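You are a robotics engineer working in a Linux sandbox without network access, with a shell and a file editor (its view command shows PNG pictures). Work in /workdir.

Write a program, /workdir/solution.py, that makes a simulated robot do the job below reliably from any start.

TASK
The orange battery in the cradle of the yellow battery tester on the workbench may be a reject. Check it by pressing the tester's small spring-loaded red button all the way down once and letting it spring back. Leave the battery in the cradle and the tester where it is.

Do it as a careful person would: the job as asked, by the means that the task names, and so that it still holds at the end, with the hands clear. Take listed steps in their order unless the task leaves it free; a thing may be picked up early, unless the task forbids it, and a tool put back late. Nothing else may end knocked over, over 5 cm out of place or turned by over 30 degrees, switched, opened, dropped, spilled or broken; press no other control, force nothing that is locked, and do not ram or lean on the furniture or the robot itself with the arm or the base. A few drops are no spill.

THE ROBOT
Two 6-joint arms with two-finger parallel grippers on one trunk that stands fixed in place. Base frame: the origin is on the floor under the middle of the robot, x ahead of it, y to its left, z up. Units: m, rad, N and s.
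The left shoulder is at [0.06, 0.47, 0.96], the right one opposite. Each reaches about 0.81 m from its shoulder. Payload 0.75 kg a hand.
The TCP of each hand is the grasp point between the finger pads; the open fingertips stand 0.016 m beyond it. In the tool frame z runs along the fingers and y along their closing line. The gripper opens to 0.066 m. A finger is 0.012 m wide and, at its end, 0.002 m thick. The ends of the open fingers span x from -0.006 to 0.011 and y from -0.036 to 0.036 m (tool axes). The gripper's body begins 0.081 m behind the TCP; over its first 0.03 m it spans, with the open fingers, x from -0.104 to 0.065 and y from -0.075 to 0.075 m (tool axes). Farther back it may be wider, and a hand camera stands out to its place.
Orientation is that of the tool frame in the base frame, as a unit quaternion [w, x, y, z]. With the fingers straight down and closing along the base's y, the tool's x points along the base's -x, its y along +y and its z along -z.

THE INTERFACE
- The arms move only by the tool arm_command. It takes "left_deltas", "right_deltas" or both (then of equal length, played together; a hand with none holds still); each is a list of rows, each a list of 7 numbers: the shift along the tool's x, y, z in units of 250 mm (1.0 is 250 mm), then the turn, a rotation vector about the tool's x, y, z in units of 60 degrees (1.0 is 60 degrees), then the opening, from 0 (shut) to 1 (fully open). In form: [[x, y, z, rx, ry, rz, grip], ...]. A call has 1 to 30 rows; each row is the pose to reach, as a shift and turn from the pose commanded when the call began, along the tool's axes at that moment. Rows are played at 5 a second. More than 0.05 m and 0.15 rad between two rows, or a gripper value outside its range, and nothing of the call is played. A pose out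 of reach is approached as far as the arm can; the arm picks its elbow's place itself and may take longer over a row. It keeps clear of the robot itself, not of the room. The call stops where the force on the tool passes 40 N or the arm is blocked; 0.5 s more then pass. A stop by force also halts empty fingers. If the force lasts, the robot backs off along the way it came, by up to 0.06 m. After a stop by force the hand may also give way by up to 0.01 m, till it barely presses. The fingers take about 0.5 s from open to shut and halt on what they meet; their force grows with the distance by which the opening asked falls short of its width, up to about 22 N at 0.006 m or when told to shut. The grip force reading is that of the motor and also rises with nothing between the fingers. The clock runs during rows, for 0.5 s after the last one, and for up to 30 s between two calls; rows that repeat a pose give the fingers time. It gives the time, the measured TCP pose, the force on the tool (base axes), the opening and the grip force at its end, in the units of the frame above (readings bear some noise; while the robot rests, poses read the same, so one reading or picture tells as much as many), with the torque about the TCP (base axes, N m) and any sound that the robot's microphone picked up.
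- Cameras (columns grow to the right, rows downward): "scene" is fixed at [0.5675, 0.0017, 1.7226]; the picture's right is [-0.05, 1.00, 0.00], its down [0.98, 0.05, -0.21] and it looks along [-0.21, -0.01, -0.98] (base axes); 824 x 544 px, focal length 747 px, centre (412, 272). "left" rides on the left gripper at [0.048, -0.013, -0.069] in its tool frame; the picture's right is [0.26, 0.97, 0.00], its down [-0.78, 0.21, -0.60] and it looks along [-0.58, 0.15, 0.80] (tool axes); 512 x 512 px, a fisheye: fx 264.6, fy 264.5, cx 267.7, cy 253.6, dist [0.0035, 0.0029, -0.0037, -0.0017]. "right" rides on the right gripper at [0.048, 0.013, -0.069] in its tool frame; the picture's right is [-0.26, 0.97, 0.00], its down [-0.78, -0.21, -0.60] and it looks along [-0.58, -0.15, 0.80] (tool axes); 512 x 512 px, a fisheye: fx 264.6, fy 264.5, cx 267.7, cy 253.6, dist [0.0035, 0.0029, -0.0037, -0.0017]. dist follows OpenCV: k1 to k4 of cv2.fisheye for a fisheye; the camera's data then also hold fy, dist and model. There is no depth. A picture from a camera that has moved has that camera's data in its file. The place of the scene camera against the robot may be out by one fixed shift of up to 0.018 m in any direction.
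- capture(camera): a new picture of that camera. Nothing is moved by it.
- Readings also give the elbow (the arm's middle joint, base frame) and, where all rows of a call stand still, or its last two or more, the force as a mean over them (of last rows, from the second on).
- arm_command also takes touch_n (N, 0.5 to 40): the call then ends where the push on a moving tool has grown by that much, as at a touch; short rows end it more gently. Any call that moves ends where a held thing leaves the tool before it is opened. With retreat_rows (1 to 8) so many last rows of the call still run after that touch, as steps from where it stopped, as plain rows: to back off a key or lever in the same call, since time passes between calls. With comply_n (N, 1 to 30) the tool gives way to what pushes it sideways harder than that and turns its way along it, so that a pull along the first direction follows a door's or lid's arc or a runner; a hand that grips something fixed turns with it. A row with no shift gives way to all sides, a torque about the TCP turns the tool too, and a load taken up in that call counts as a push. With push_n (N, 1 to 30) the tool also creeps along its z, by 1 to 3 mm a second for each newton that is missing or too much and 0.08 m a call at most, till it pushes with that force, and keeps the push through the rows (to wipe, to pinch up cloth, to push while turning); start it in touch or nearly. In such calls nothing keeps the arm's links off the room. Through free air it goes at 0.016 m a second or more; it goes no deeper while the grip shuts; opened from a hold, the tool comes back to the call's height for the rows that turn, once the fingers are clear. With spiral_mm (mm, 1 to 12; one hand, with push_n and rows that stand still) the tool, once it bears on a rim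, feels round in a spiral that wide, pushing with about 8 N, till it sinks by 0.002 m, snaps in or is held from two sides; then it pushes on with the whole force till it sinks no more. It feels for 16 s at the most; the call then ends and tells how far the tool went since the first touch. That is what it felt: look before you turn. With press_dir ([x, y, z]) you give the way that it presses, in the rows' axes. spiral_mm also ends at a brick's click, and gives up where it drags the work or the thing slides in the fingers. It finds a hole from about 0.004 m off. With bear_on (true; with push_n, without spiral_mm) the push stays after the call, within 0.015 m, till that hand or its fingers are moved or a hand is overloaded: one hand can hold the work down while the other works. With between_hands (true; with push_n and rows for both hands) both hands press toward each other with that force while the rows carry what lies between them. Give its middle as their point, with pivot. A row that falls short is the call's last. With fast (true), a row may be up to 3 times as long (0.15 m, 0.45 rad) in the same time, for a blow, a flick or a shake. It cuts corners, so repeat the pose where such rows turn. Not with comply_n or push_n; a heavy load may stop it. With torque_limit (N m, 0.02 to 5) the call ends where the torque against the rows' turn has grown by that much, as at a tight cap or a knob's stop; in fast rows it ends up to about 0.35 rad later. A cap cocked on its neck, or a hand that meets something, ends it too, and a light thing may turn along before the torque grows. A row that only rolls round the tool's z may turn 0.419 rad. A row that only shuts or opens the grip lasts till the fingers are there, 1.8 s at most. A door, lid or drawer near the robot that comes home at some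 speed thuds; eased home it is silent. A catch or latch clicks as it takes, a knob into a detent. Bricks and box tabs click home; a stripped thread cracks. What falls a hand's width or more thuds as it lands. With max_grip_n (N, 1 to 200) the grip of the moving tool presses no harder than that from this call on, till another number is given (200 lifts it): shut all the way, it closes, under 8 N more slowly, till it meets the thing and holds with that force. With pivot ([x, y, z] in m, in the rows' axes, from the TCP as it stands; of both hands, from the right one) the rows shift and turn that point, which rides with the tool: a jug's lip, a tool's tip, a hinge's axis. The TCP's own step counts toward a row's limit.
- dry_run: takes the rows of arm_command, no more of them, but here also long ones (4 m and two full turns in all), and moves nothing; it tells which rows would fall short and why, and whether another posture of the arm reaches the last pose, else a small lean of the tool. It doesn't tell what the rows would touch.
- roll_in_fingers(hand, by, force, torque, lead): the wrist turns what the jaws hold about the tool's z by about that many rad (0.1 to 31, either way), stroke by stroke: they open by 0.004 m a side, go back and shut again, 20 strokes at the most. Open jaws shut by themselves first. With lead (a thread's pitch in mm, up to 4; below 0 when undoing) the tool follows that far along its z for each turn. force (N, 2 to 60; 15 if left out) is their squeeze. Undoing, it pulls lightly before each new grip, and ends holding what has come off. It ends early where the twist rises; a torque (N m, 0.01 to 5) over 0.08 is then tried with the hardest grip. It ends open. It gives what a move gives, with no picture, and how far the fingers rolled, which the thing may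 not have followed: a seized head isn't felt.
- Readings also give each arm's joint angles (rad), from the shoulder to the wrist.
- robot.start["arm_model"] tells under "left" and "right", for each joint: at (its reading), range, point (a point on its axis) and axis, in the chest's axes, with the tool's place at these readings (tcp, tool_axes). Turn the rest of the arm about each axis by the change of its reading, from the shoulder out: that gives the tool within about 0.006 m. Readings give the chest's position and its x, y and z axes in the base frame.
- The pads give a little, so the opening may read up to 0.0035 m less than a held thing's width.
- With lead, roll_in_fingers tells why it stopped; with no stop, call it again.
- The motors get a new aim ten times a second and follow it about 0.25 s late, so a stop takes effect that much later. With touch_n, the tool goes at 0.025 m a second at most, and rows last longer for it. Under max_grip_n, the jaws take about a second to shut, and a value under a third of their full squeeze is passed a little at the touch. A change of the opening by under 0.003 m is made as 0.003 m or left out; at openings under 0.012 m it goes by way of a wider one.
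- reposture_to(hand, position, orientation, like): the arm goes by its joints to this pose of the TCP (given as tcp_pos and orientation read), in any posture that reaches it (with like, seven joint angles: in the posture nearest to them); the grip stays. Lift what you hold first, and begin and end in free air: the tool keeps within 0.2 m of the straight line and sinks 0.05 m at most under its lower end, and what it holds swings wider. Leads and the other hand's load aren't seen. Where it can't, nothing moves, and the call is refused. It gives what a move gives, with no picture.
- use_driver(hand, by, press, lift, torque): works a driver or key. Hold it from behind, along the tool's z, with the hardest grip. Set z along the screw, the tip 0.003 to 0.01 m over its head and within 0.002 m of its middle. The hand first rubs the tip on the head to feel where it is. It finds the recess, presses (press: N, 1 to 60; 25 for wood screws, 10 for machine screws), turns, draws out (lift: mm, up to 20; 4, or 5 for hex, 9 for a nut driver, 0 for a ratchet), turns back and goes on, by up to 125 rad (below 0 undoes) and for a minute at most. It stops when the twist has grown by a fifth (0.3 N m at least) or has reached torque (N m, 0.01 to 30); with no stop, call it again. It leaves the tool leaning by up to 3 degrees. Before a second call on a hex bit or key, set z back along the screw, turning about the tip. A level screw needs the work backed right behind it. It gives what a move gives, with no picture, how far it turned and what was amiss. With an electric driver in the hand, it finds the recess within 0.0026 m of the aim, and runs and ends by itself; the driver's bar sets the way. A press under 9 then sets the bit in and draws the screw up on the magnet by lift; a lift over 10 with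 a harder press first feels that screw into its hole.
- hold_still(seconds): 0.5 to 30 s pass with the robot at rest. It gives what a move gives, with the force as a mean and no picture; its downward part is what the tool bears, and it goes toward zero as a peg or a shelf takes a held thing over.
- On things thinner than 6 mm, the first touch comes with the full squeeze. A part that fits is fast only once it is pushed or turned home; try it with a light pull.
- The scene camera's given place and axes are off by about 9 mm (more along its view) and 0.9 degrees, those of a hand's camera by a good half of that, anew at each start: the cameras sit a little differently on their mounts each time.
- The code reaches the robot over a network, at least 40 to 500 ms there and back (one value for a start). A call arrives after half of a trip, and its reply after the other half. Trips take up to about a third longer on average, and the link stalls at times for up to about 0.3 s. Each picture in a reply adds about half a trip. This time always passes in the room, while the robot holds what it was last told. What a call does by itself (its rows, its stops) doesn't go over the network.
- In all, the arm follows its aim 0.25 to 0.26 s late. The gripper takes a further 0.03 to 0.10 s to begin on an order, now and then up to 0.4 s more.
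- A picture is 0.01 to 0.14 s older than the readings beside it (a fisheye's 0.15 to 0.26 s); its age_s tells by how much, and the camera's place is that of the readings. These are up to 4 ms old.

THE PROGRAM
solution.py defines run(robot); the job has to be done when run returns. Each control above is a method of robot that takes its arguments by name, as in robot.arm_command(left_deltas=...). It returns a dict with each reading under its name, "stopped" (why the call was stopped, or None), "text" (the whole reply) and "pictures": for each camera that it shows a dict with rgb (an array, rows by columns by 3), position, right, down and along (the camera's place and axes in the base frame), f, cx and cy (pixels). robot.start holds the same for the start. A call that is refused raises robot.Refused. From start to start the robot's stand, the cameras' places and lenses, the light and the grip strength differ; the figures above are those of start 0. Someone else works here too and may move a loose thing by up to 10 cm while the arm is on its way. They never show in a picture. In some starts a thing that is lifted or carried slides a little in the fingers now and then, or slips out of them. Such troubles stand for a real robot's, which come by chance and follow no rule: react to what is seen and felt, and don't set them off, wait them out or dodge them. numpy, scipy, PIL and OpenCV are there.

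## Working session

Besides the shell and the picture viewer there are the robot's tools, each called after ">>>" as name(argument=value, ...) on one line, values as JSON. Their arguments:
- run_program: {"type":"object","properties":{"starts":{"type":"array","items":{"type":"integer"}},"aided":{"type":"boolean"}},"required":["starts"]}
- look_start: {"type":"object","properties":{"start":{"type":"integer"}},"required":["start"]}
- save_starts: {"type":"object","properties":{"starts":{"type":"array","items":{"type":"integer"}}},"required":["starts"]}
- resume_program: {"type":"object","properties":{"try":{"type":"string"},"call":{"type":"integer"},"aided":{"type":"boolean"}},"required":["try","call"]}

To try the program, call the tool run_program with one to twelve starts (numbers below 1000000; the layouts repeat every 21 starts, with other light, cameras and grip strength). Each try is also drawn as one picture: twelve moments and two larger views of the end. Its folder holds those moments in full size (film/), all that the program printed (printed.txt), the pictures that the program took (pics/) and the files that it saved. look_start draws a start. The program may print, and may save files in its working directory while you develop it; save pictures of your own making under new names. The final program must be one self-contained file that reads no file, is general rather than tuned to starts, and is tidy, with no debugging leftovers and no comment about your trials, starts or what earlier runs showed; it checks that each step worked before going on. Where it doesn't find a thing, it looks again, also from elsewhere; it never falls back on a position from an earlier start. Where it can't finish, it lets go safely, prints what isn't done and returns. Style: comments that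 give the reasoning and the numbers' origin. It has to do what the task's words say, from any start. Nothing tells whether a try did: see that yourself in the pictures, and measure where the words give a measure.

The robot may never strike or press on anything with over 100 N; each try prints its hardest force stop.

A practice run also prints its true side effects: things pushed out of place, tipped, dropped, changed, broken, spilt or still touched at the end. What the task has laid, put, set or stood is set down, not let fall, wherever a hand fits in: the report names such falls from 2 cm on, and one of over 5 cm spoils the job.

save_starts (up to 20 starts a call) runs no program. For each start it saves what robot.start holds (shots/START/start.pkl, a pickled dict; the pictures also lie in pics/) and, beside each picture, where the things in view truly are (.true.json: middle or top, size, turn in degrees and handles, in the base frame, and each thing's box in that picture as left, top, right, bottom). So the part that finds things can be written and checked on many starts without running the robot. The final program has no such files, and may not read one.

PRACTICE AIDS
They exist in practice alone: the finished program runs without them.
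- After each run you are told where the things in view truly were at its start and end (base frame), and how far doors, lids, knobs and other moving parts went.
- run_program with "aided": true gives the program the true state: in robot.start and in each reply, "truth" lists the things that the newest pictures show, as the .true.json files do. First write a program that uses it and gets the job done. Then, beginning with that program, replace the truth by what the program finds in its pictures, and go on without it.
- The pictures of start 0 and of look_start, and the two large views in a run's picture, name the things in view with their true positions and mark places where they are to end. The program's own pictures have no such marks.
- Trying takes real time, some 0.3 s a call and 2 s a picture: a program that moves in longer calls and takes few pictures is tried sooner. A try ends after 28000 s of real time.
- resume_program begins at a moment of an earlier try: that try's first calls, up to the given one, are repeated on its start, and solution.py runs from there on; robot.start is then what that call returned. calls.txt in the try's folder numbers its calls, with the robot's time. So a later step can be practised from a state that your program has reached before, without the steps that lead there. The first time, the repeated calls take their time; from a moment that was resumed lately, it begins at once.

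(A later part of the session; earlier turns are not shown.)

>>> run_program(starts=[200,201,202,203,204,205,206,207,208,209,210,211])

```text
start 200: the program ran to its end; ended at 53 s after 42 calls; force stops 0; side effects: none; picture: runs/010_start200/film.png
truly, at the start (base frame, m): battery test button middle [0.639, -0.027, 0.933], slid to -0.0 (shut 0.0, open 0.005); vice handle middle [0.37, 0.28, 0.975], turned to 0.0 degrees (shut 0.0, open 360.0); rechargeable battery middle [0.505, -0.16, 0.907], turned -180.0 degrees; rechargeable battery middle [0.505, -0.22, 0.907], turned -180.0 degrees; rechargeable battery middle [0.505, -0.1, 0.907], turned -180.0 degrees; vice jaw middle [0.473, 0.28, 0.974], slid to 0.0 (shut 0.0, open 0.043); charger switch middle [0.654, -0.247, 0.943], turned to -0.0 degrees (shut 0.0, open 50.0); rechargeable battery middle [0.637, 0.025, 0.936], turned 90.0 degrees; sanding block middle [0.525, -0.47, 0.915], turned -180.0 degrees; battery charger middle [0.68, -0.2, 0.932], turned -90.0 degrees; battery tester middle [0.655, 0.01, 0.95], turned -90.0 degrees
truly, at the end (base frame, m): battery test button middle [0.639, -0.027, 0.933], slid to -0.0 (shut 0.0, open 0.005); vice handle middle [0.37, 0.28, 0.975], turned to 0.0 degrees (shut 0.0, open 360.0); rechargeable battery middle [0.505, -0.16, 0.907], turned -180.0 degrees; rechargeable battery middle [0.505, -0.22, 0.907], turned -180.0 degrees; rechargeable battery middle [0.505, -0.1, 0.907], turned -180.0 degrees; vice jaw middle [0.473, 0.28, 0.974], slid to 0.0 (shut 0.0, open 0.043); rechargeable battery middle [0.637, 0.025, 0.936], turned 90.0 degrees; sanding block middle [0.525, -0.47, 0.915], turned -180.0 degrees; battery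 charger middle [0.68, -0.2, 0.932], turned -90.0 degrees; battery tester middle [0.655, 0.01, 0.95], turned -90.0 degrees
truly, parts that move: battery test button slides from 0 (shut) to 5 (open) mm: -0 at the start, -0 to 5 on the way, -0 at the end; vice handle turns from 0 (shut) to 360 (open) degrees: 0 at the start, 0 to 0 on the way, 0 at the end; vice jaw slides from 0 (shut) to 43 (open) mm: 0 at the start, 0 to 0 on the way, 0 at the end; charger switch turns from 0 (shut) to 50 (open) degrees: -0 at the start, -0 to -0 on the way, -0 at the end; driver drawer slides from 0 (shut) to 330 (open) mm: 0 at the start, 0 to 0 on the way, 0 at the end; wrench drawer slides from 0 (shut) to 330 (open) mm: 0 at the start, 0 to 0 on the way, 0 at the end; radio tuning knob turns from 0 (shut) to 270 (open) degrees: 0 at the start, 0 to 0 on the way, 0 at the end; radio volume knob turns from 0 (shut) to 270 (open) degrees: 0 at the start, 0 to 0 on the way, 0 at the end
Done: the button went down to its stop once and sprang back.

start 201: the program ran to its end; ended at 50 s after 46 calls; force stops 0; side effects: none; picture: runs/010_start201/film.png
truly, at the start (base frame, m): battery test button middle [0.589, -0.077, 0.933], slid to -0.0 (shut 0.0, open 0.005); vice handle middle [0.32, 0.23, 0.975], turned to 0.0 degrees (shut 0.0, open 360.0); rechargeable battery middle [0.455, -0.15, 0.907], turned -180.0 degrees; rechargeable battery middle [0.455, -0.21, 0.907], turned -180.0 degrees; vice jaw middle [0.423, 0.23, 0.974], slid to 0.0 (shut 0.0, open 0.043); rechargeable battery middle [0.455, -0.27, 0.907], turned -180.0 degrees; rechargeable battery middle [0.587, -0.025, 0.936], turned 90.0 degrees; charger switch middle [0.604,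 -0.297, 0.943], turned to -0.0 degrees (shut 0.0, open 50.0); battery tester middle [0.605, -0.04, 0.95], turned -90.0 degrees; battery charger middle [0.63, -0.25, 0.932], turned -90.0 degrees; sanding block middle [0.475, -0.52, 0.915], turned -180.0 degrees; driver drawer middle [0.574, 0.043, 0.777], slid to 0.0 (shut 0.0, open 0.33)
truly, at the end (base frame, m): battery test button middle [0.59, -0.077, 0.933], slid to -0.0 (shut 0.0, open 0.005); vice handle middle [0.32, 0.23, 0.975], turned to 0.0 degrees (shut 0.0, open 360.0); rechargeable battery middle [0.455, -0.15, 0.907], turned -180.0 degrees; rechargeable battery middle [0.455, -0.21, 0.907], turned -180.0 degrees; vice jaw middle [0.423, 0.23, 0.974], slid to 0.0 (shut 0.0, open 0.043); rechargeable battery middle [0.455, -0.27, 0.907], turned -180.0 degrees; rechargeable battery middle [0.588, -0.025, 0.936], turned 90.0 degrees; charger switch middle [0.604, -0.297, 0.943], turned to -0.0 degrees (shut 0.0, open 50.0); battery tester middle [0.606, -0.04, 0.95], turned -90.0 degrees; battery charger middle [0.63, -0.25, 0.932], turned -90.0 degrees; sanding block middle [0.475, -0.52, 0.915], turned -180.0 degrees; driver drawer middle [0.574, 0.043, 0.777], slid to 0.0 (shut 0.0, open 0.33)
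truly, parts that move: battery test button slides from 0 (shut) to 5 (open) mm: -0 at the start, -0 to 5 on the way, -0 at the end; vice handle turns from 0 (shut) to 360 (open) degrees: 0 at the start, 0 to 0 on the way, 0 at the end; vice jaw slides from 0 (shut) to 43 (open) mm: 0 at the start, 0 to 0 on the way, 0 at the end; charger switch turns from 0 (shut) to 50 (open) degrees: -0 at the start, -0 to -0 on the way, -0 at the end; driver drawer slides from 0 (shut) to 330 (open) mm: 0 at the start, 0 to 0 on the way, 0 at the end; wrench drawer slides from 0 (shut) to 330 (open) mm: 0 at the start, 0 to 0 on the way, 0 at the end; radio tuning knob turns from 0 (shut) to 270 (open) degrees: 0 at the start, 0 to 0 on the way, 0 at the end; radio volume knob turns from 0 (shut) to 270 (open) degrees: 0 at the start, 0 to 0 on the way, 0 at the end
Done: the button went down to its stop once and sprang back.

start 202: the program ran to its end; ended at 43 s after 41 calls; force stops 0; side effects: none; picture: runs/010_start202/film.png
truly, at the start (base frame, m): battery test button middle [0.589, -0.027, 0.933], slid to -0.0 (shut 0.0, open 0.005); vice handle middle [0.32, 0.28, 0.975], turned to 0.0 degrees (shut 0.0, open 360.0); vice jaw middle [0.423, 0.28, 0.974], slid to 0.0 (shut 0.0, open 0.043); rechargeable battery middle [0.455, -0.1, 0.907], turned -180.0 degrees; rechargeable battery middle [0.455, -0.16, 0.907], turned -180.0 degrees; rechargeable battery middle [0.455, -0.22, 0.907], turned -180.0 degrees; rechargeable battery middle [0.587, 0.025, 0.936], turned 90.0 degrees; charger switch middle [0.604, -0.247, 0.943], turned to -0.0 degrees (shut 0.0, open 50.0); battery tester middle [0.605, 0.01, 0.95], turned -90.0 degrees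; battery charger middle [0.63, -0.2, 0.932], turned -90.0 degrees; driver drawer middle [0.574, 0.093, 0.777], slid to 0.0 (shut 0.0, open 0.33)
truly, at the end (base frame, m): battery test button middle [0.589, -0.027, 0.933], slid to -0.0 (shut 0.0, open 0.005); vice handle middle [0.32, 0.28, 0.975], turned to 0.0 degrees (shut 0.0, open 360.0); vice jaw middle [0.423, 0.28, 0.974], slid to 0.0 (shut 0.0, open 0.043); rechargeable battery middle [0.455, -0.1, 0.907], turned -180.0 degrees; rechargeable battery middle [0.455, -0.16, 0.907], turned -180.0 degrees; rechargeable battery middle [0.455, -0.22, 0.907], turned -180.0 degrees; rechargeable battery middle [0.587, 0.025, 0.936], turned 90.0 degrees; charger switch middle [0.604, -0.247, 0.943], turned to -0.0 degrees (shut 0.0, open 50.0); battery tester middle [0.605, 0.01, 0.95], turned -90.0 degrees; battery charger middle [0.63, -0.2, 0.932], turned -90.0 degrees; driver drawer middle [0.574, 0.093, 0.777], slid to 0.0 (shut 0.0, open 0.33)
truly, parts that move: battery test button slides from 0 (shut) to 5 (open) mm: -0 at the start, -0 to 5 on the way, -0 at the end; vice handle turns from 0 (shut) to 360 (open) degrees: 0 at the start, 0 to 0 on the way, 0 at the end; vice jaw slides from 0 (shut) to 43 (open) mm: 0 at the start, 0 to 0 on the way, 0 at the end; charger switch turns from 0 (shut) to 50 (open) degrees: -0 at the start, -0 to -0 on the way, -0 at the end; driver drawer slides from 0 (shut) to 330 (open) mm: 0 at the start, 0 to 0 on the way, 0 at the end; wrench drawer slides from 0 (shut) to 330 (open) mm: 0 at the start, 0 to 0 on the way, 0 at the end; radio tuning knob turns from 0 (shut) to 270 (open) degrees: 0 at the start, 0 to 0 on the way, 0 at the end; radio volume knob turns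 from 0 (shut) to 270 (open) degrees: 0 at the start, 0 to 0 on the way, 0 at the end
Done: the button went down to its stop once and sprang back.

start 203: the program ran to its end; ended at 56 s after 40 calls; force stops 0; side effects: none; picture: runs/010_start203/film.png
truly, at the start (base frame, m): battery test button middle [0.639, -0.027, 0.933], slid to -0.0 (shut 0.0, open 0.005); vice handle middle [0.37, 0.28, 0.975], turned to 0.0 degrees (shut 0.0, open 360.0); vice jaw middle [0.473, 0.28, 0.974], slid to 0.0 (shut 0.0, open 0.043); rechargeable battery middle [0.505, -0.1, 0.907], turned -180.0 degrees; rechargeable battery middle [0.505, -0.16, 0.907], turned -180.0 degrees; rechargeable battery middle [0.505, -0.22, 0.907], turned -180.0 degrees; rechargeable battery middle [0.637, 0.025, 0.936], turned 90.0 degrees; charger switch middle [0.654, -0.247, 0.943], turned to -0.0 degrees (shut 0.0, open 50.0); battery tester middle [0.655, 0.01, 0.95], turned -90.0 degrees
truly, at the end (base frame, m): battery test button middle [0.639, -0.027, 0.933], slid to -0.0 (shut 0.0, open 0.005); vice handle middle [0.37, 0.28, 0.975], turned to 0.0 degrees (shut 0.0, open 360.0); vice jaw middle [0.473, 0.28, 0.974], slid to 0.0 (shut 0.0, open 0.043); rechargeable battery middle [0.505, -0.1, 0.907], turned -180.0 degrees; rechargeable battery middle [0.505, -0.16, 0.907], turned -180.0 degrees; rechargeable battery middle [0.505, -0.22, 0.907], turned -180.0 degrees; rechargeable battery middle [0.637, 0.025, 0.936], turned 90.0 degrees; charger switch middle [0.654, -0.247, 0.943], turned to -0.0 degrees (shut 0.0, open 50.0); battery tester middle [0.655, 0.01, 0.95], turned -90.0 degrees
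truly, parts that move: battery test button slides from 0 (shut) to 5 (open) mm: -0 at the start, -0 to 5 on the way, -0 at the end; vice handle turns from 0 (shut) to 360 (open) degrees: 0 at the start, 0 to 0 on the way, 0 at the end; vice jaw slides from 0 (shut) to 43 (open) mm: 0 at the start, 0 to 0 on the way, 0 at the end; charger switch turns from 0 (shut) to 50 (open) degrees: -0 at the start, -0 to -0 on the way, -0 at the end; driver drawer slides from 0 (shut) to 330 (open) mm: 0 at the start, 0 to 0 on the way, 0 at the end; wrench drawer slides from 0 (shut) to 330 (open) mm: 0 at the start, 0 to 0 on the way, 0 at the end; radio tuning knob turns from 0 (shut) to 270 (open) degrees: 0 at the start, 0 to 0 on the way, 0 at the end; radio volume knob turns from 0 (shut) to 270 (open) degrees: 0 at the start, 0 to 0 on the way, 0 at the end
Done: the button went down to its stop once and sprang back.

start 204: the program ran to its end; ended at 55 s after 45 calls; force stops 0; side effects: none; picture: runs/010_start204/film.png
truly, at the start (base frame, m): battery test button middle [0.589, -0.027, 0.933], slid to -0.0 (shut 0.0, open 0.005); vice handle middle [0.32, 0.28, 0.975], turned to 0.0 degrees (shut 0.0, open 360.0); vice jaw middle [0.423, 0.28, 0.974], slid to 0.0 (shut 0.0, open 0.043); rechargeable battery middle [0.455, -0.16, 0.907], turned -180.0 degrees; rechargeable battery middle [0.455, -0.1, 0.907], turned -180.0 degrees; rechargeable battery middle [0.455, -0.22, 0.907], turned -180.0 degrees; rechargeable battery middle [0.587, 0.025, 0.936], turned 90.0 degrees; charger switch middle [0.604, -0.247, 0.943], turned to -0.0 degrees (shut 0.0, open 50.0); battery tester middle [0.605, 0.01, 0.95], turned -90.0 degrees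; battery charger middle [0.63, -0.2, 0.932], turned -90.0 degrees; driver drawer middle [0.574, 0.093, 0.777], slid to 0.0 (shut 0.0, open 0.33); sanding block middle [0.475, -0.47, 0.915], turned -180.0 degrees
truly, at the end (base frame, m): battery test button middle [0.589, -0.027, 0.933], slid to -0.0 (shut 0.0, open 0.005); vice handle middle [0.32, 0.28, 0.975], turned to 0.0 degrees (shut 0.0, open 360.0); vice jaw middle [0.423, 0.28, 0.974], slid to 0.0 (shut 0.0, open 0.043); rechargeable battery middle [0.455, -0.16, 0.907], turned -180.0 degrees; rechargeable battery middle [0.455, -0.1, 0.907], turned -180.0 degrees; rechargeable battery middle [0.455, -0.22, 0.907], turned -180.0 degrees; rechargeable battery middle [0.587, 0.025, 0.936], turned 90.0 degrees; battery tester middle [0.605, 0.01, 0.95], turned -90.0 degrees; battery charger middle [0.63, -0.2, 0.932], turned -90.0 degrees; driver drawer middle [0.574, 0.093, 0.777], slid to 0.0 (shut 0.0, open 0.33); sanding block middle [0.475, -0.47, 0.915], turned -180.0 degrees
truly, parts that move: battery test button slides from 0 (shut) to 5 (open) mm: -0 at the start, -0 to 5 on the way, -0 at the end; vice handle turns from 0 (shut) to 360 (open) degrees: 0 at the start, 0 to 0 on the way, 0 at the end; vice jaw slides from 0 (shut) to 43 (open) mm: 0 at the start, 0 to 0 on the way, 0 at the end; charger switch turns from 0 (shut) to 50 (open) degrees: -0 at the start, -0 to -0 on the way, -0 at the end; driver drawer slides from 0 (shut) to 330 (open) mm: 0 at the start, 0 to 0 on the way, 0 at the end; wrench drawer slides from 0 (shut) to 330 (open) mm: 0 at the start, 0 to 0 on the way, 0 at the end; radio tuning knob turns from 0 (shut) to 270 (open) degrees: 0 at the start, 0 to 0 on the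 way, 0 at the end; radio volume knob turns from 0 (shut) to 270 (open) degrees: 0 at the start, 0 to 0 on the way, 0 at the end
Done: the button went down to its stop once and sprang back.

start 205: the program ran to its end; ended at 62 s after 45 calls; force stops 0; side effects: none; picture: runs/010_start205/film.png
truly, at the start (base frame, m): battery test button middle [0.639, -0.027, 0.933], slid to -0.0 (shut 0.0, open 0.005); vice handle middle [0.37, 0.28, 0.975], turned to 0.0 degrees (shut 0.0, open 360.0); rechargeable battery middle [0.505, -0.16, 0.907], turned -180.0 degrees; rechargeable battery middle [0.505, -0.22, 0.907], turned -180.0 degrees; rechargeable battery middle [0.505, -0.1, 0.907], turned -180.0 degrees; vice jaw middle [0.473, 0.28, 0.974], slid to 0.0 (shut 0.0, open 0.043); charger switch middle [0.654, -0.247, 0.943], turned to -0.0 degrees (shut 0.0, open 50.0); rechargeable battery middle [0.637, 0.025, 0.936], turned 90.0 degrees; sanding block middle [0.525, -0.47, 0.915], turned -180.0 degrees; battery charger middle [0.68, -0.2, 0.932], turned -90.0 degrees; battery tester middle [0.655, 0.01, 0.95], turned -90.0 degrees
truly, at the end (base frame, m): battery test button middle [0.639, -0.027, 0.933], slid to -0.0 (shut 0.0, open 0.005); vice handle middle [0.37, 0.28, 0.975], turned to 0.0 degrees (shut 0.0, open 360.0); rechargeable battery middle [0.505, -0.16, 0.907], turned -180.0 degrees; rechargeable battery middle [0.505, -0.22, 0.907], turned -180.0 degrees; rechargeable battery middle [0.505, -0.1, 0.907], turned -180.0 degrees; vice jaw middle [0.473, 0.28, 0.974], slid to 0.0 (shut 0.0, open 0.043); charger switch middle [0.654, -0.247, 0.943], turned to -0.0 degrees (shut 0.0, open 50.0); rechargeable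 battery middle [0.637, 0.025, 0.936], turned 90.0 degrees; sanding block middle [0.525, -0.47, 0.915], turned -180.0 degrees; battery charger middle [0.68, -0.2, 0.932], turned -90.0 degrees; battery tester middle [0.655, 0.01, 0.95], turned -90.0 degrees
truly, parts that move: battery test button slides from 0 (shut) to 5 (open) mm: -0 at the start, -0 to 5 on the way, -0 at the end; vice handle turns from 0 (shut) to 360 (open) degrees: 0 at the start, 0 to 0 on the way, 0 at the end; vice jaw slides from 0 (shut) to 43 (open) mm: 0 at the start, 0 to 0 on the way, 0 at the end; charger switch turns from 0 (shut) to 50 (open) degrees: -0 at the start, -0 to -0 on the way, -0 at the end; driver drawer slides from 0 (shut) to 330 (open) mm: 0 at the start, 0 to 0 on the way, 0 at the end; wrench drawer slides from 0 (shut) to 330 (open) mm: 0 at the start, 0 to 0 on the way, 0 at the end; radio tuning knob turns from 0 (shut) to 270 (open) degrees: 0 at the start, 0 to 0 on the way, 0 at the end; radio volume knob turns from 0 (shut) to 270 (open) degrees: 0 at the start, 0 to 0 on the way, 0 at the end
Done: the button went down to its stop once and sprang back.

start 206: the program ran to its end; ended at 59 s after 41 calls; force stops 0; side effects: none; picture: runs/010_start206/film.png
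truly, at the start (base frame, m): battery test button middle [0.589, -0.027, 0.933], slid to -0.0 (shut 0.0, open 0.005); vice handle middle [0.32, 0.28, 0.975], turned to 0.0 degrees (shut 0.0, open 360.0); vice jaw middle [0.423, 0.28, 0.974], slid to 0.0 (shut 0.0, open 0.043); rechargeable battery middle [0.455, -0.1, 0.907], turned -180.0 degrees; rechargeable battery middle [0.455, -0.16, 0.907], turned -180.0 degrees; rechargeable battery middle [0.455, -0.22, 0.907], turned -180.0 degrees; rechargeable battery middle [0.587, 0.025, 0.936], turned 90.0 degrees; battery tester middle [0.605, 0.01, 0.95], turned -90.0 degrees; charger switch middle [0.604, -0.247, 0.943], turned to -0.0 degrees (shut 0.0, open 50.0); battery charger middle [0.63, -0.2, 0.932], turned -90.0 degrees; driver drawer middle [0.574, 0.093, 0.777], slid to 0.0 (shut 0.0, open 0.33)
truly, at the end (base frame, m): battery test button middle [0.589, -0.027, 0.933], slid to -0.0 (shut 0.0, open 0.005); vice handle middle [0.32, 0.28, 0.975], turned to 0.0 degrees (shut 0.0, open 360.0); vice jaw middle [0.423, 0.28, 0.974], slid to 0.0 (shut 0.0, open 0.043); rechargeable battery middle [0.455, -0.1, 0.907], turned -180.0 degrees; rechargeable battery middle [0.455, -0.16, 0.907], turned -180.0 degrees; rechargeable battery middle [0.455, -0.22, 0.907], turned -180.0 degrees; rechargeable battery middle [0.587, 0.025, 0.936], turned 90.0 degrees; battery tester middle [0.605, 0.01, 0.95], turned -90.0 degrees; charger switch middle [0.604, -0.247, 0.943], turned to -0.0 degrees (shut 0.0, open 50.0); battery charger middle [0.63, -0.2, 0.932], turned -90.0 degrees; driver drawer middle [0.574, 0.093, 0.777], slid to 0.0 (shut 0.0, open 0.33)
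truly, parts that move: battery test button slides from 0 (shut) to 5 (open) mm: -0 at the start, -0 to 5 on the way, -0 at the end; vice handle turns from 0 (shut) to 360 (open) degrees: 0 at the start, 0 to 0 on the way, 0 at the end; vice jaw slides from 0 (shut) to 43 (open) mm: 0 at the start, 0 to 0 on the way, 0 at the end; charger switch turns from 0 (shut) to 50 (open) degrees: -0 at the start, -0 to -0 on the way, -0 at the end; driver drawer slides from 0 (shut) to 330 (open) mm: 0 at the start, 0 to 0 on the way, 0 at the end; wrench drawer slides from 0 (shut) to 330 (open) mm: 0 at the start, 0 to 0 on the way, 0 at the end; radio tuning knob turns from 0 (shut) to 270 (open) degrees: 0 at the start, 0 to 0 on the way, 0 at the end; radio volume knob turns from 0 (shut) to 270 (open) degrees: 0 at the start, 0 to 0 on the way, 0 at the end
Done: the button went down to its stop once and sprang back.

start 207: the program ran to its end; ended at 41 s after 40 calls; force stops 0; side effects: none; picture: runs/010_start207/film.png
truly, at the start (base frame, m): battery test button middle [0.639, -0.027, 0.933], slid to -0.0 (shut 0.0, open 0.005); vice handle middle [0.37, 0.28, 0.975], turned to 0.0 degrees (shut 0.0, open 360.0); rechargeable battery middle [0.505, -0.16, 0.907], turned -180.0 degrees; rechargeable battery middle [0.505, -0.22, 0.907], turned -180.0 degrees; rechargeable battery middle [0.505, -0.1, 0.907], turned -180.0 degrees; vice jaw middle [0.473, 0.28, 0.974], slid to 0.0 (shut 0.0, open 0.043); charger switch middle [0.654, -0.247, 0.943], turned to -0.0 degrees (shut 0.0, open 50.0); rechargeable battery middle [0.637, 0.025, 0.936], turned 90.0 degrees; sanding block middle [0.525, -0.47, 0.915], turned -180.0 degrees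; battery charger middle [0.68, -0.2, 0.932], turned -90.0 degrees; battery tester middle [0.655, 0.01, 0.95], turned -90.0 degrees
truly, at the end (base frame, m): battery test button middle [0.639, -0.027, 0.933], slid to -0.0 (shut 0.0, open 0.005); vice handle middle [0.37, 0.28, 0.975], turned to 0.0 degrees (shut 0.0, open 360.0); rechargeable battery middle [0.505, -0.16, 0.907], turned -180.0 degrees; rechargeable battery middle [0.505, -0.22, 0.907], turned -180.0 degrees; vice jaw middle [0.473, 0.28, 0.974], slid to 0.0 (shut 0.0, open 0.043); rechargeable battery middle [0.505, -0.1, 0.907], turned -180.0 degrees; charger switch middle [0.654, -0.247, 0.943], turned to -0.0 degrees (shut 0.0, open 50.0); rechargeable battery middle [0.637, 0.025, 0.936], turned 90.0 degrees; sanding block middle [0.525, -0.47, 0.915], turned -180.0 degrees; battery charger middle [0.68, -0.2, 0.932], turned -90.0 degrees; battery tester middle [0.655, 0.01, 0.95], turned -90.0 degrees
truly, parts that move: battery test button slides from 0 (shut) to 5 (open) mm: -0 at the start, -0 to 5 on the way, -0 at the end; vice handle turns from 0 (shut) to 360 (open) degrees: 0 at the start, 0 to 0 on the way, 0 at the end; vice jaw slides from 0 (shut) to 43 (open) mm: 0 at the start, 0 to 0 on the way, 0 at the end; charger switch turns from 0 (shut) to 50 (open) degrees: -0 at the start, -0 to -0 on the way, -0 at the end; driver drawer slides from 0 (shut) to 330 (open) mm: 0 at the start, 0 to 0 on the way, 0 at the end; wrench drawer slides from 0 (shut) to 330 (open) mm: 0 at the start, 0 to 0 on the way, 0 at the end; radio tuning knob turns from 0 (shut) to 270 (open) degrees: 0 at the start, 0 to 0 on the way, 0 at the end; radio volume knob turns from 0 (shut) to 270 (open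) degrees: 0 at the start, 0 to 0 on the way, 0 at the end
Done: the button went down to its stop once and sprang back.

start 208: the program ran to its end; ended at 54 s after 41 calls; force stops 0; side effects: none; picture: runs/010_start208/film.png
truly, at the start (base frame, m): battery test button middle [0.589, -0.027, 0.933], slid to -0.0 (shut 0.0, open 0.005); vice handle middle [0.32, 0.28, 0.975], turned to 0.0 degrees (shut 0.0, open 360.0); rechargeable battery middle [0.455, -0.1, 0.907], turned -180.0 degrees; rechargeable battery middle [0.455, -0.16, 0.907], turned -180.0 degrees; vice jaw middle [0.423, 0.28, 0.974], slid to 0.0 (shut 0.0, open 0.043); rechargeable battery middle [0.455, -0.22, 0.907], turned -180.0 degrees; rechargeable battery middle [0.587, 0.025, 0.936], turned 90.0 degrees; battery tester middle [0.605, 0.01, 0.95], turned -90.0 degrees; charger switch middle [0.604, -0.247, 0.943], turned to -0.0 degrees (shut 0.0, open 50.0); battery charger middle [0.63, -0.2, 0.932], turned -90.0 degrees; driver drawer middle [0.574, 0.093, 0.777], slid to 0.0 (shut 0.0, open 0.33); sanding block middle [0.475, -0.47, 0.915], turned -180.0 degrees
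truly, at the end (base frame, m): battery test button middle [0.589, -0.027, 0.933], slid to -0.0 (shut 0.0, open 0.005); vice handle middle [0.32, 0.28, 0.975], turned to 0.0 degrees (shut 0.0, open 360.0); rechargeable battery middle [0.455, -0.1, 0.907], turned -180.0 degrees; rechargeable battery middle [0.455, -0.16, 0.907], turned -180.0 degrees; vice jaw middle [0.423, 0.28, 0.974], slid to 0.0 (shut 0.0, open 0.043); rechargeable battery middle [0.455, -0.22, 0.907], turned -180.0 degrees; rechargeable battery middle [0.587, 0.025, 0.936], turned 90.0 degrees; battery tester middle [0.605, 0.01, 0.95], turned -90.0 degrees; charger switch middle [0.604, -0.247, 0.943], turned to -0.0 degrees (shut 0.0, open 50.0); battery charger middle [0.63, -0.2, 0.932], turned -90.0 degrees; driver drawer middle [0.574, 0.093, 0.777], slid to 0.0 (shut 0.0, open 0.33); sanding block middle [0.475, -0.47, 0.915], turned -180.0 degrees
truly, parts that move: battery test button slides from 0 (shut) to 5 (open) mm: -0 at the start, -0 to 5 on the way, -0 at the end; vice handle turns from 0 (shut) to 360 (open) degrees: 0 at the start, 0 to 0 on the way, 0 at the end; vice jaw slides from 0 (shut) to 43 (open) mm: 0 at the start, 0 to 0 on the way, 0 at the end; charger switch turns from 0 (shut) to 50 (open) degrees: -0 at the start, -0 to -0 on the way, -0 at the end; driver drawer slides from 0 (shut) to 330 (open) mm: 0 at the start, 0 to 0 on the way, 0 at the end; wrench drawer slides from 0 (shut) to 330 (open) mm: 0 at the start, 0 to 0 on the way, 0 at the end; radio tuning knob turns from 0 (shut) to 270 (open) degrees: 0 at the start, 0 to 0 on the way, 0 at the end; radio volume knob turns from 0 (shut) to 270 (open) degrees: 0 at the start, 0 to 0 on the way, 0 at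 the end
Done: the button went down to its stop once and sprang back.

start 209: the program ran to its end; ended at 48 s after 41 calls; force stops 0; side effects: none; picture: runs/010_start209/film.png
truly, at the start (base frame, m): battery test button middle [0.639, -0.027, 0.933], slid to -0.0 (shut 0.0, open 0.005); vice handle middle [0.37, 0.28, 0.975], turned to 0.0 degrees (shut 0.0, open 360.0); rechargeable battery middle [0.505, -0.16, 0.907], turned -180.0 degrees; rechargeable battery middle [0.505, -0.22, 0.907], turned -180.0 degrees; rechargeable battery middle [0.505, -0.1, 0.907], turned -180.0 degrees; vice jaw middle [0.473, 0.28, 0.974], slid to 0.0 (shut 0.0, open 0.043); charger switch middle [0.654, -0.247, 0.943], turned to -0.0 degrees (shut 0.0, open 50.0); rechargeable battery middle [0.637, 0.025, 0.936], turned 90.0 degrees; battery charger middle [0.68, -0.2, 0.932], turned -90.0 degrees; sanding block middle [0.525, -0.47, 0.915], turned -180.0 degrees; battery tester middle [0.655, 0.01, 0.95], turned -90.0 degrees
truly, at the end (base frame, m): battery test button middle [0.639, -0.027, 0.933], slid to -0.0 (shut 0.0, open 0.005); vice handle middle [0.37, 0.28, 0.975], turned to 0.0 degrees (shut 0.0, open 360.0); rechargeable battery middle [0.505, -0.16, 0.907], turned -180.0 degrees; rechargeable battery middle [0.505, -0.22, 0.907], turned -180.0 degrees; rechargeable battery middle [0.505, -0.1, 0.907], turned -180.0 degrees; vice jaw middle [0.473, 0.28, 0.974], slid to 0.0 (shut 0.0, open 0.043); charger switch middle [0.654, -0.247, 0.943], turned to -0.0 degrees (shut 0.0, open 50.0); rechargeable battery middle [0.637, 0.025, 0.936], turned 90.0 degrees; battery charger middle [0.68, -0.2, 0.932], turned -90.0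 degrees; sanding block middle [0.525, -0.47, 0.915], turned -180.0 degrees; battery tester middle [0.655, 0.01, 0.95], turned -90.0 degrees
truly, parts that move: battery test button slides from 0 (shut) to 5 (open) mm: -0 at the start, -0 to 5 on the way, -0 at the end; vice handle turns from 0 (shut) to 360 (open) degrees: 0 at the start, 0 to 0 on the way, 0 at the end; vice jaw slides from 0 (shut) to 43 (open) mm: 0 at the start, 0 to 0 on the way, 0 at the end; charger switch turns from 0 (shut) to 50 (open) degrees: -0 at the start, -0 to -0 on the way, -0 at the end; driver drawer slides from 0 (shut) to 330 (open) mm: 0 at the start, 0 to 0 on the way, 0 at the end; wrench drawer slides from 0 (shut) to 330 (open) mm: 0 at the start, 0 to 0 on the way, 0 at the end; radio tuning knob turns from 0 (shut) to 270 (open) degrees: 0 at the start, 0 to 0 on the way, 0 at the end; radio volume knob turns from 0 (shut) to 270 (open) degrees: 0 at the start, 0 to 0 on the way, 0 at the end
Done: the button went down to its stop once and sprang back.

start 210: the program ran to its end; ended at 42 s after 40 calls; force stops 0; side effects: none; picture: runs/010_start210/film.png
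truly, at the start (base frame, m): battery test button middle [0.589, -0.077, 0.933], slid to -0.0 (shut 0.0, open 0.005); vice handle middle [0.32, 0.23, 0.975], turned to 0.0 degrees (shut 0.0, open 360.0); rechargeable battery middle [0.455, -0.21, 0.907], turned -180.0 degrees; rechargeable battery middle [0.455, -0.15, 0.907], turned -180.0 degrees; vice jaw middle [0.423, 0.23, 0.974], slid to 0.0 (shut 0.0, open 0.043); rechargeable battery middle [0.455, -0.27, 0.907], turned -180.0 degrees; rechargeable battery middle [0.587, -0.025, 0.936], turned 90.0 degrees; charger switch middle [0.604, -0.297, 0.943], turned to -0.0 degrees (shut 0.0, open 50.0); battery charger middle [0.63, -0.25, 0.932], turned -90.0 degrees; battery tester middle [0.605, -0.04, 0.95], turned -90.0 degrees; sanding block middle [0.475, -0.52, 0.915], turned -180.0 degrees; driver drawer middle [0.574, 0.043, 0.777], slid to 0.0 (shut 0.0, open 0.33)
truly, at the end (base frame, m): battery test button middle [0.589, -0.078, 0.933], slid to -0.0 (shut 0.0, open 0.005); vice handle middle [0.32, 0.23, 0.975], turned to 0.0 degrees (shut 0.0, open 360.0); rechargeable battery middle [0.455, -0.21, 0.907], turned -180.0 degrees; vice jaw middle [0.423, 0.23, 0.974], slid to 0.0 (shut 0.0, open 0.043); rechargeable battery middle [0.455, -0.15, 0.907], turned -180.0 degrees; rechargeable battery middle [0.455, -0.27, 0.907], turned -180.0 degrees; rechargeable battery middle [0.587, -0.026, 0.936], turned 90.0 degrees; charger switch middle [0.604, -0.297, 0.943], turned to -0.0 degrees (shut 0.0, open 50.0); battery tester middle [0.605, -0.041, 0.95], turned -90.0 degrees; battery charger middle [0.63, -0.25, 0.932], turned -90.0 degrees; sanding block middle [0.475, -0.52, 0.915], turned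 -180.0 degrees; driver drawer middle [0.574, 0.043, 0.777], slid to 0.0 (shut 0.0, open 0.33)
truly, parts that move: battery test button slides from 0 (shut) to 5 (open) mm: -0 at the start, -0 to 5 on the way, -0 at the end; vice handle turns from 0 (shut) to 360 (open) degrees: 0 at the start, 0 to 0 on the way, 0 at the end; vice jaw slides from 0 (shut) to 43 (open) mm: 0 at the start, 0 to 0 on the way, 0 at the end; charger switch turns from 0 (shut) to 50 (open) degrees: -0 at the start, -0 to -0 on the way, -0 at the end; driver drawer slides from 0 (shut) to 330 (open) mm: 0 at the start, 0 to 0 on the way, 0 at the end; wrench drawer slides from 0 (shut) to 330 (open) mm: 0 at the start, 0 to 0 on the way, 0 at the end; radio tuning knob turns from 0 (shut) to 270 (open) degrees: 0 at the start, 0 to 0 on the way, 0 at the end; radio volume knob turns from 0 (shut) to 270 (open) degrees: 0 at the start, 0 to 0 on the way, 0 at the end
Done: the button went down to its stop once and sprang back.

start 211: the program ran to its end; ended at 64 s after 42 calls; force stops 0; side effects: none; picture: runs/010_start211/film.png
truly, at the start (base frame, m): battery test button middle [0.589, -0.027, 0.933], slid to -0.0 (shut 0.0, open 0.005); vice handle middle [0.32, 0.28, 0.975], turned to 0.0 degrees (shut 0.0, open 360.0); rechargeable battery middle [0.455, -0.16, 0.907], turned -180.0 degrees; rechargeable battery middle [0.455, -0.22, 0.907], turned -180.0 degrees; rechargeable battery middle [0.455, -0.1, 0.907], turned -180.0 degrees; vice jaw middle [0.423, 0.28, 0.974], slid to 0.0 (shut 0.0, open 0.043); charger switch middle [0.604, -0.247, 0.943], turned to -0.0 degrees (shut 0.0, open 50.0); rechargeable battery middle [0.587, 0.025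, 0.936], turned 90.0 degrees; battery charger middle [0.63, -0.2, 0.932], turned -90.0 degrees; battery tester middle [0.605, 0.01, 0.95], turned -90.0 degrees; sanding block middle [0.475, -0.47, 0.915], turned -180.0 degrees; driver drawer middle [0.574, 0.093, 0.777], slid to 0.0 (shut 0.0, open 0.33)
truly, at the end (base frame, m): battery test button middle [0.589, -0.027, 0.933], slid to -0.0 (shut 0.0, open 0.005); vice handle middle [0.32, 0.28, 0.975], turned to 0.0 degrees (shut 0.0, open 360.0); rechargeable battery middle [0.455, -0.16, 0.907], turned -180.0 degrees; rechargeable battery middle [0.455, -0.1, 0.907], turned -180.0 degrees; vice jaw middle [0.423, 0.28, 0.974], slid to 0.0 (shut 0.0, open 0.043); charger switch middle [0.604, -0.247, 0.943], turned to -0.0 degrees (shut 0.0, open 50.0); rechargeable battery middle [0.587, 0.025, 0.936], turned 90.0 degrees; battery charger middle [0.63, -0.2, 0.932], turned -90.0 degrees; battery tester middle [0.605, 0.01, 0.95], turned -90.0 degrees; sanding block middle [0.475, -0.47, 0.915], turned -180.0 degrees; driver drawer middle [0.574, 0.093, 0.777], slid to 0.0 (shut 0.0, open 0.33)
truly, parts that move: battery test button slides from 0 (shut) to 5 (open) mm: -0 at the start, -0 to 5 on the way, -0 at the end; vice handle turns from 0 (shut) to 360 (open) degrees: 0 at the start, 0 to 0 on the way, 0 at the end; vice jaw slides from 0 (shut) to 43 (open) mm: 0 at the start, 0 to 0 on the way, 0 at the end; charger switch turns from 0 (shut) to 50 (open) degrees: -0 at the start, -0 to -0 on the way, -0 at the end; driver drawer slides from 0 (shut) to 330 (open) mm: 0 at the start, 0 to 0 on the way, 0 at the end; wrench drawer slides from 0 (shut) to 330 (open) mm: 0 at the start, 0 to 0 on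 the way, 0 at the end; radio tuning knob turns from 0 (shut) to 270 (open) degrees: 0 at the start, 0 to 0 on the way, 0 at the end; radio volume knob turns from 0 (shut) to 270 (open) degrees: 0 at the start, 0 to 0 on the way, 0 at the end
Done: the button went down to its stop once and sprang back.
```

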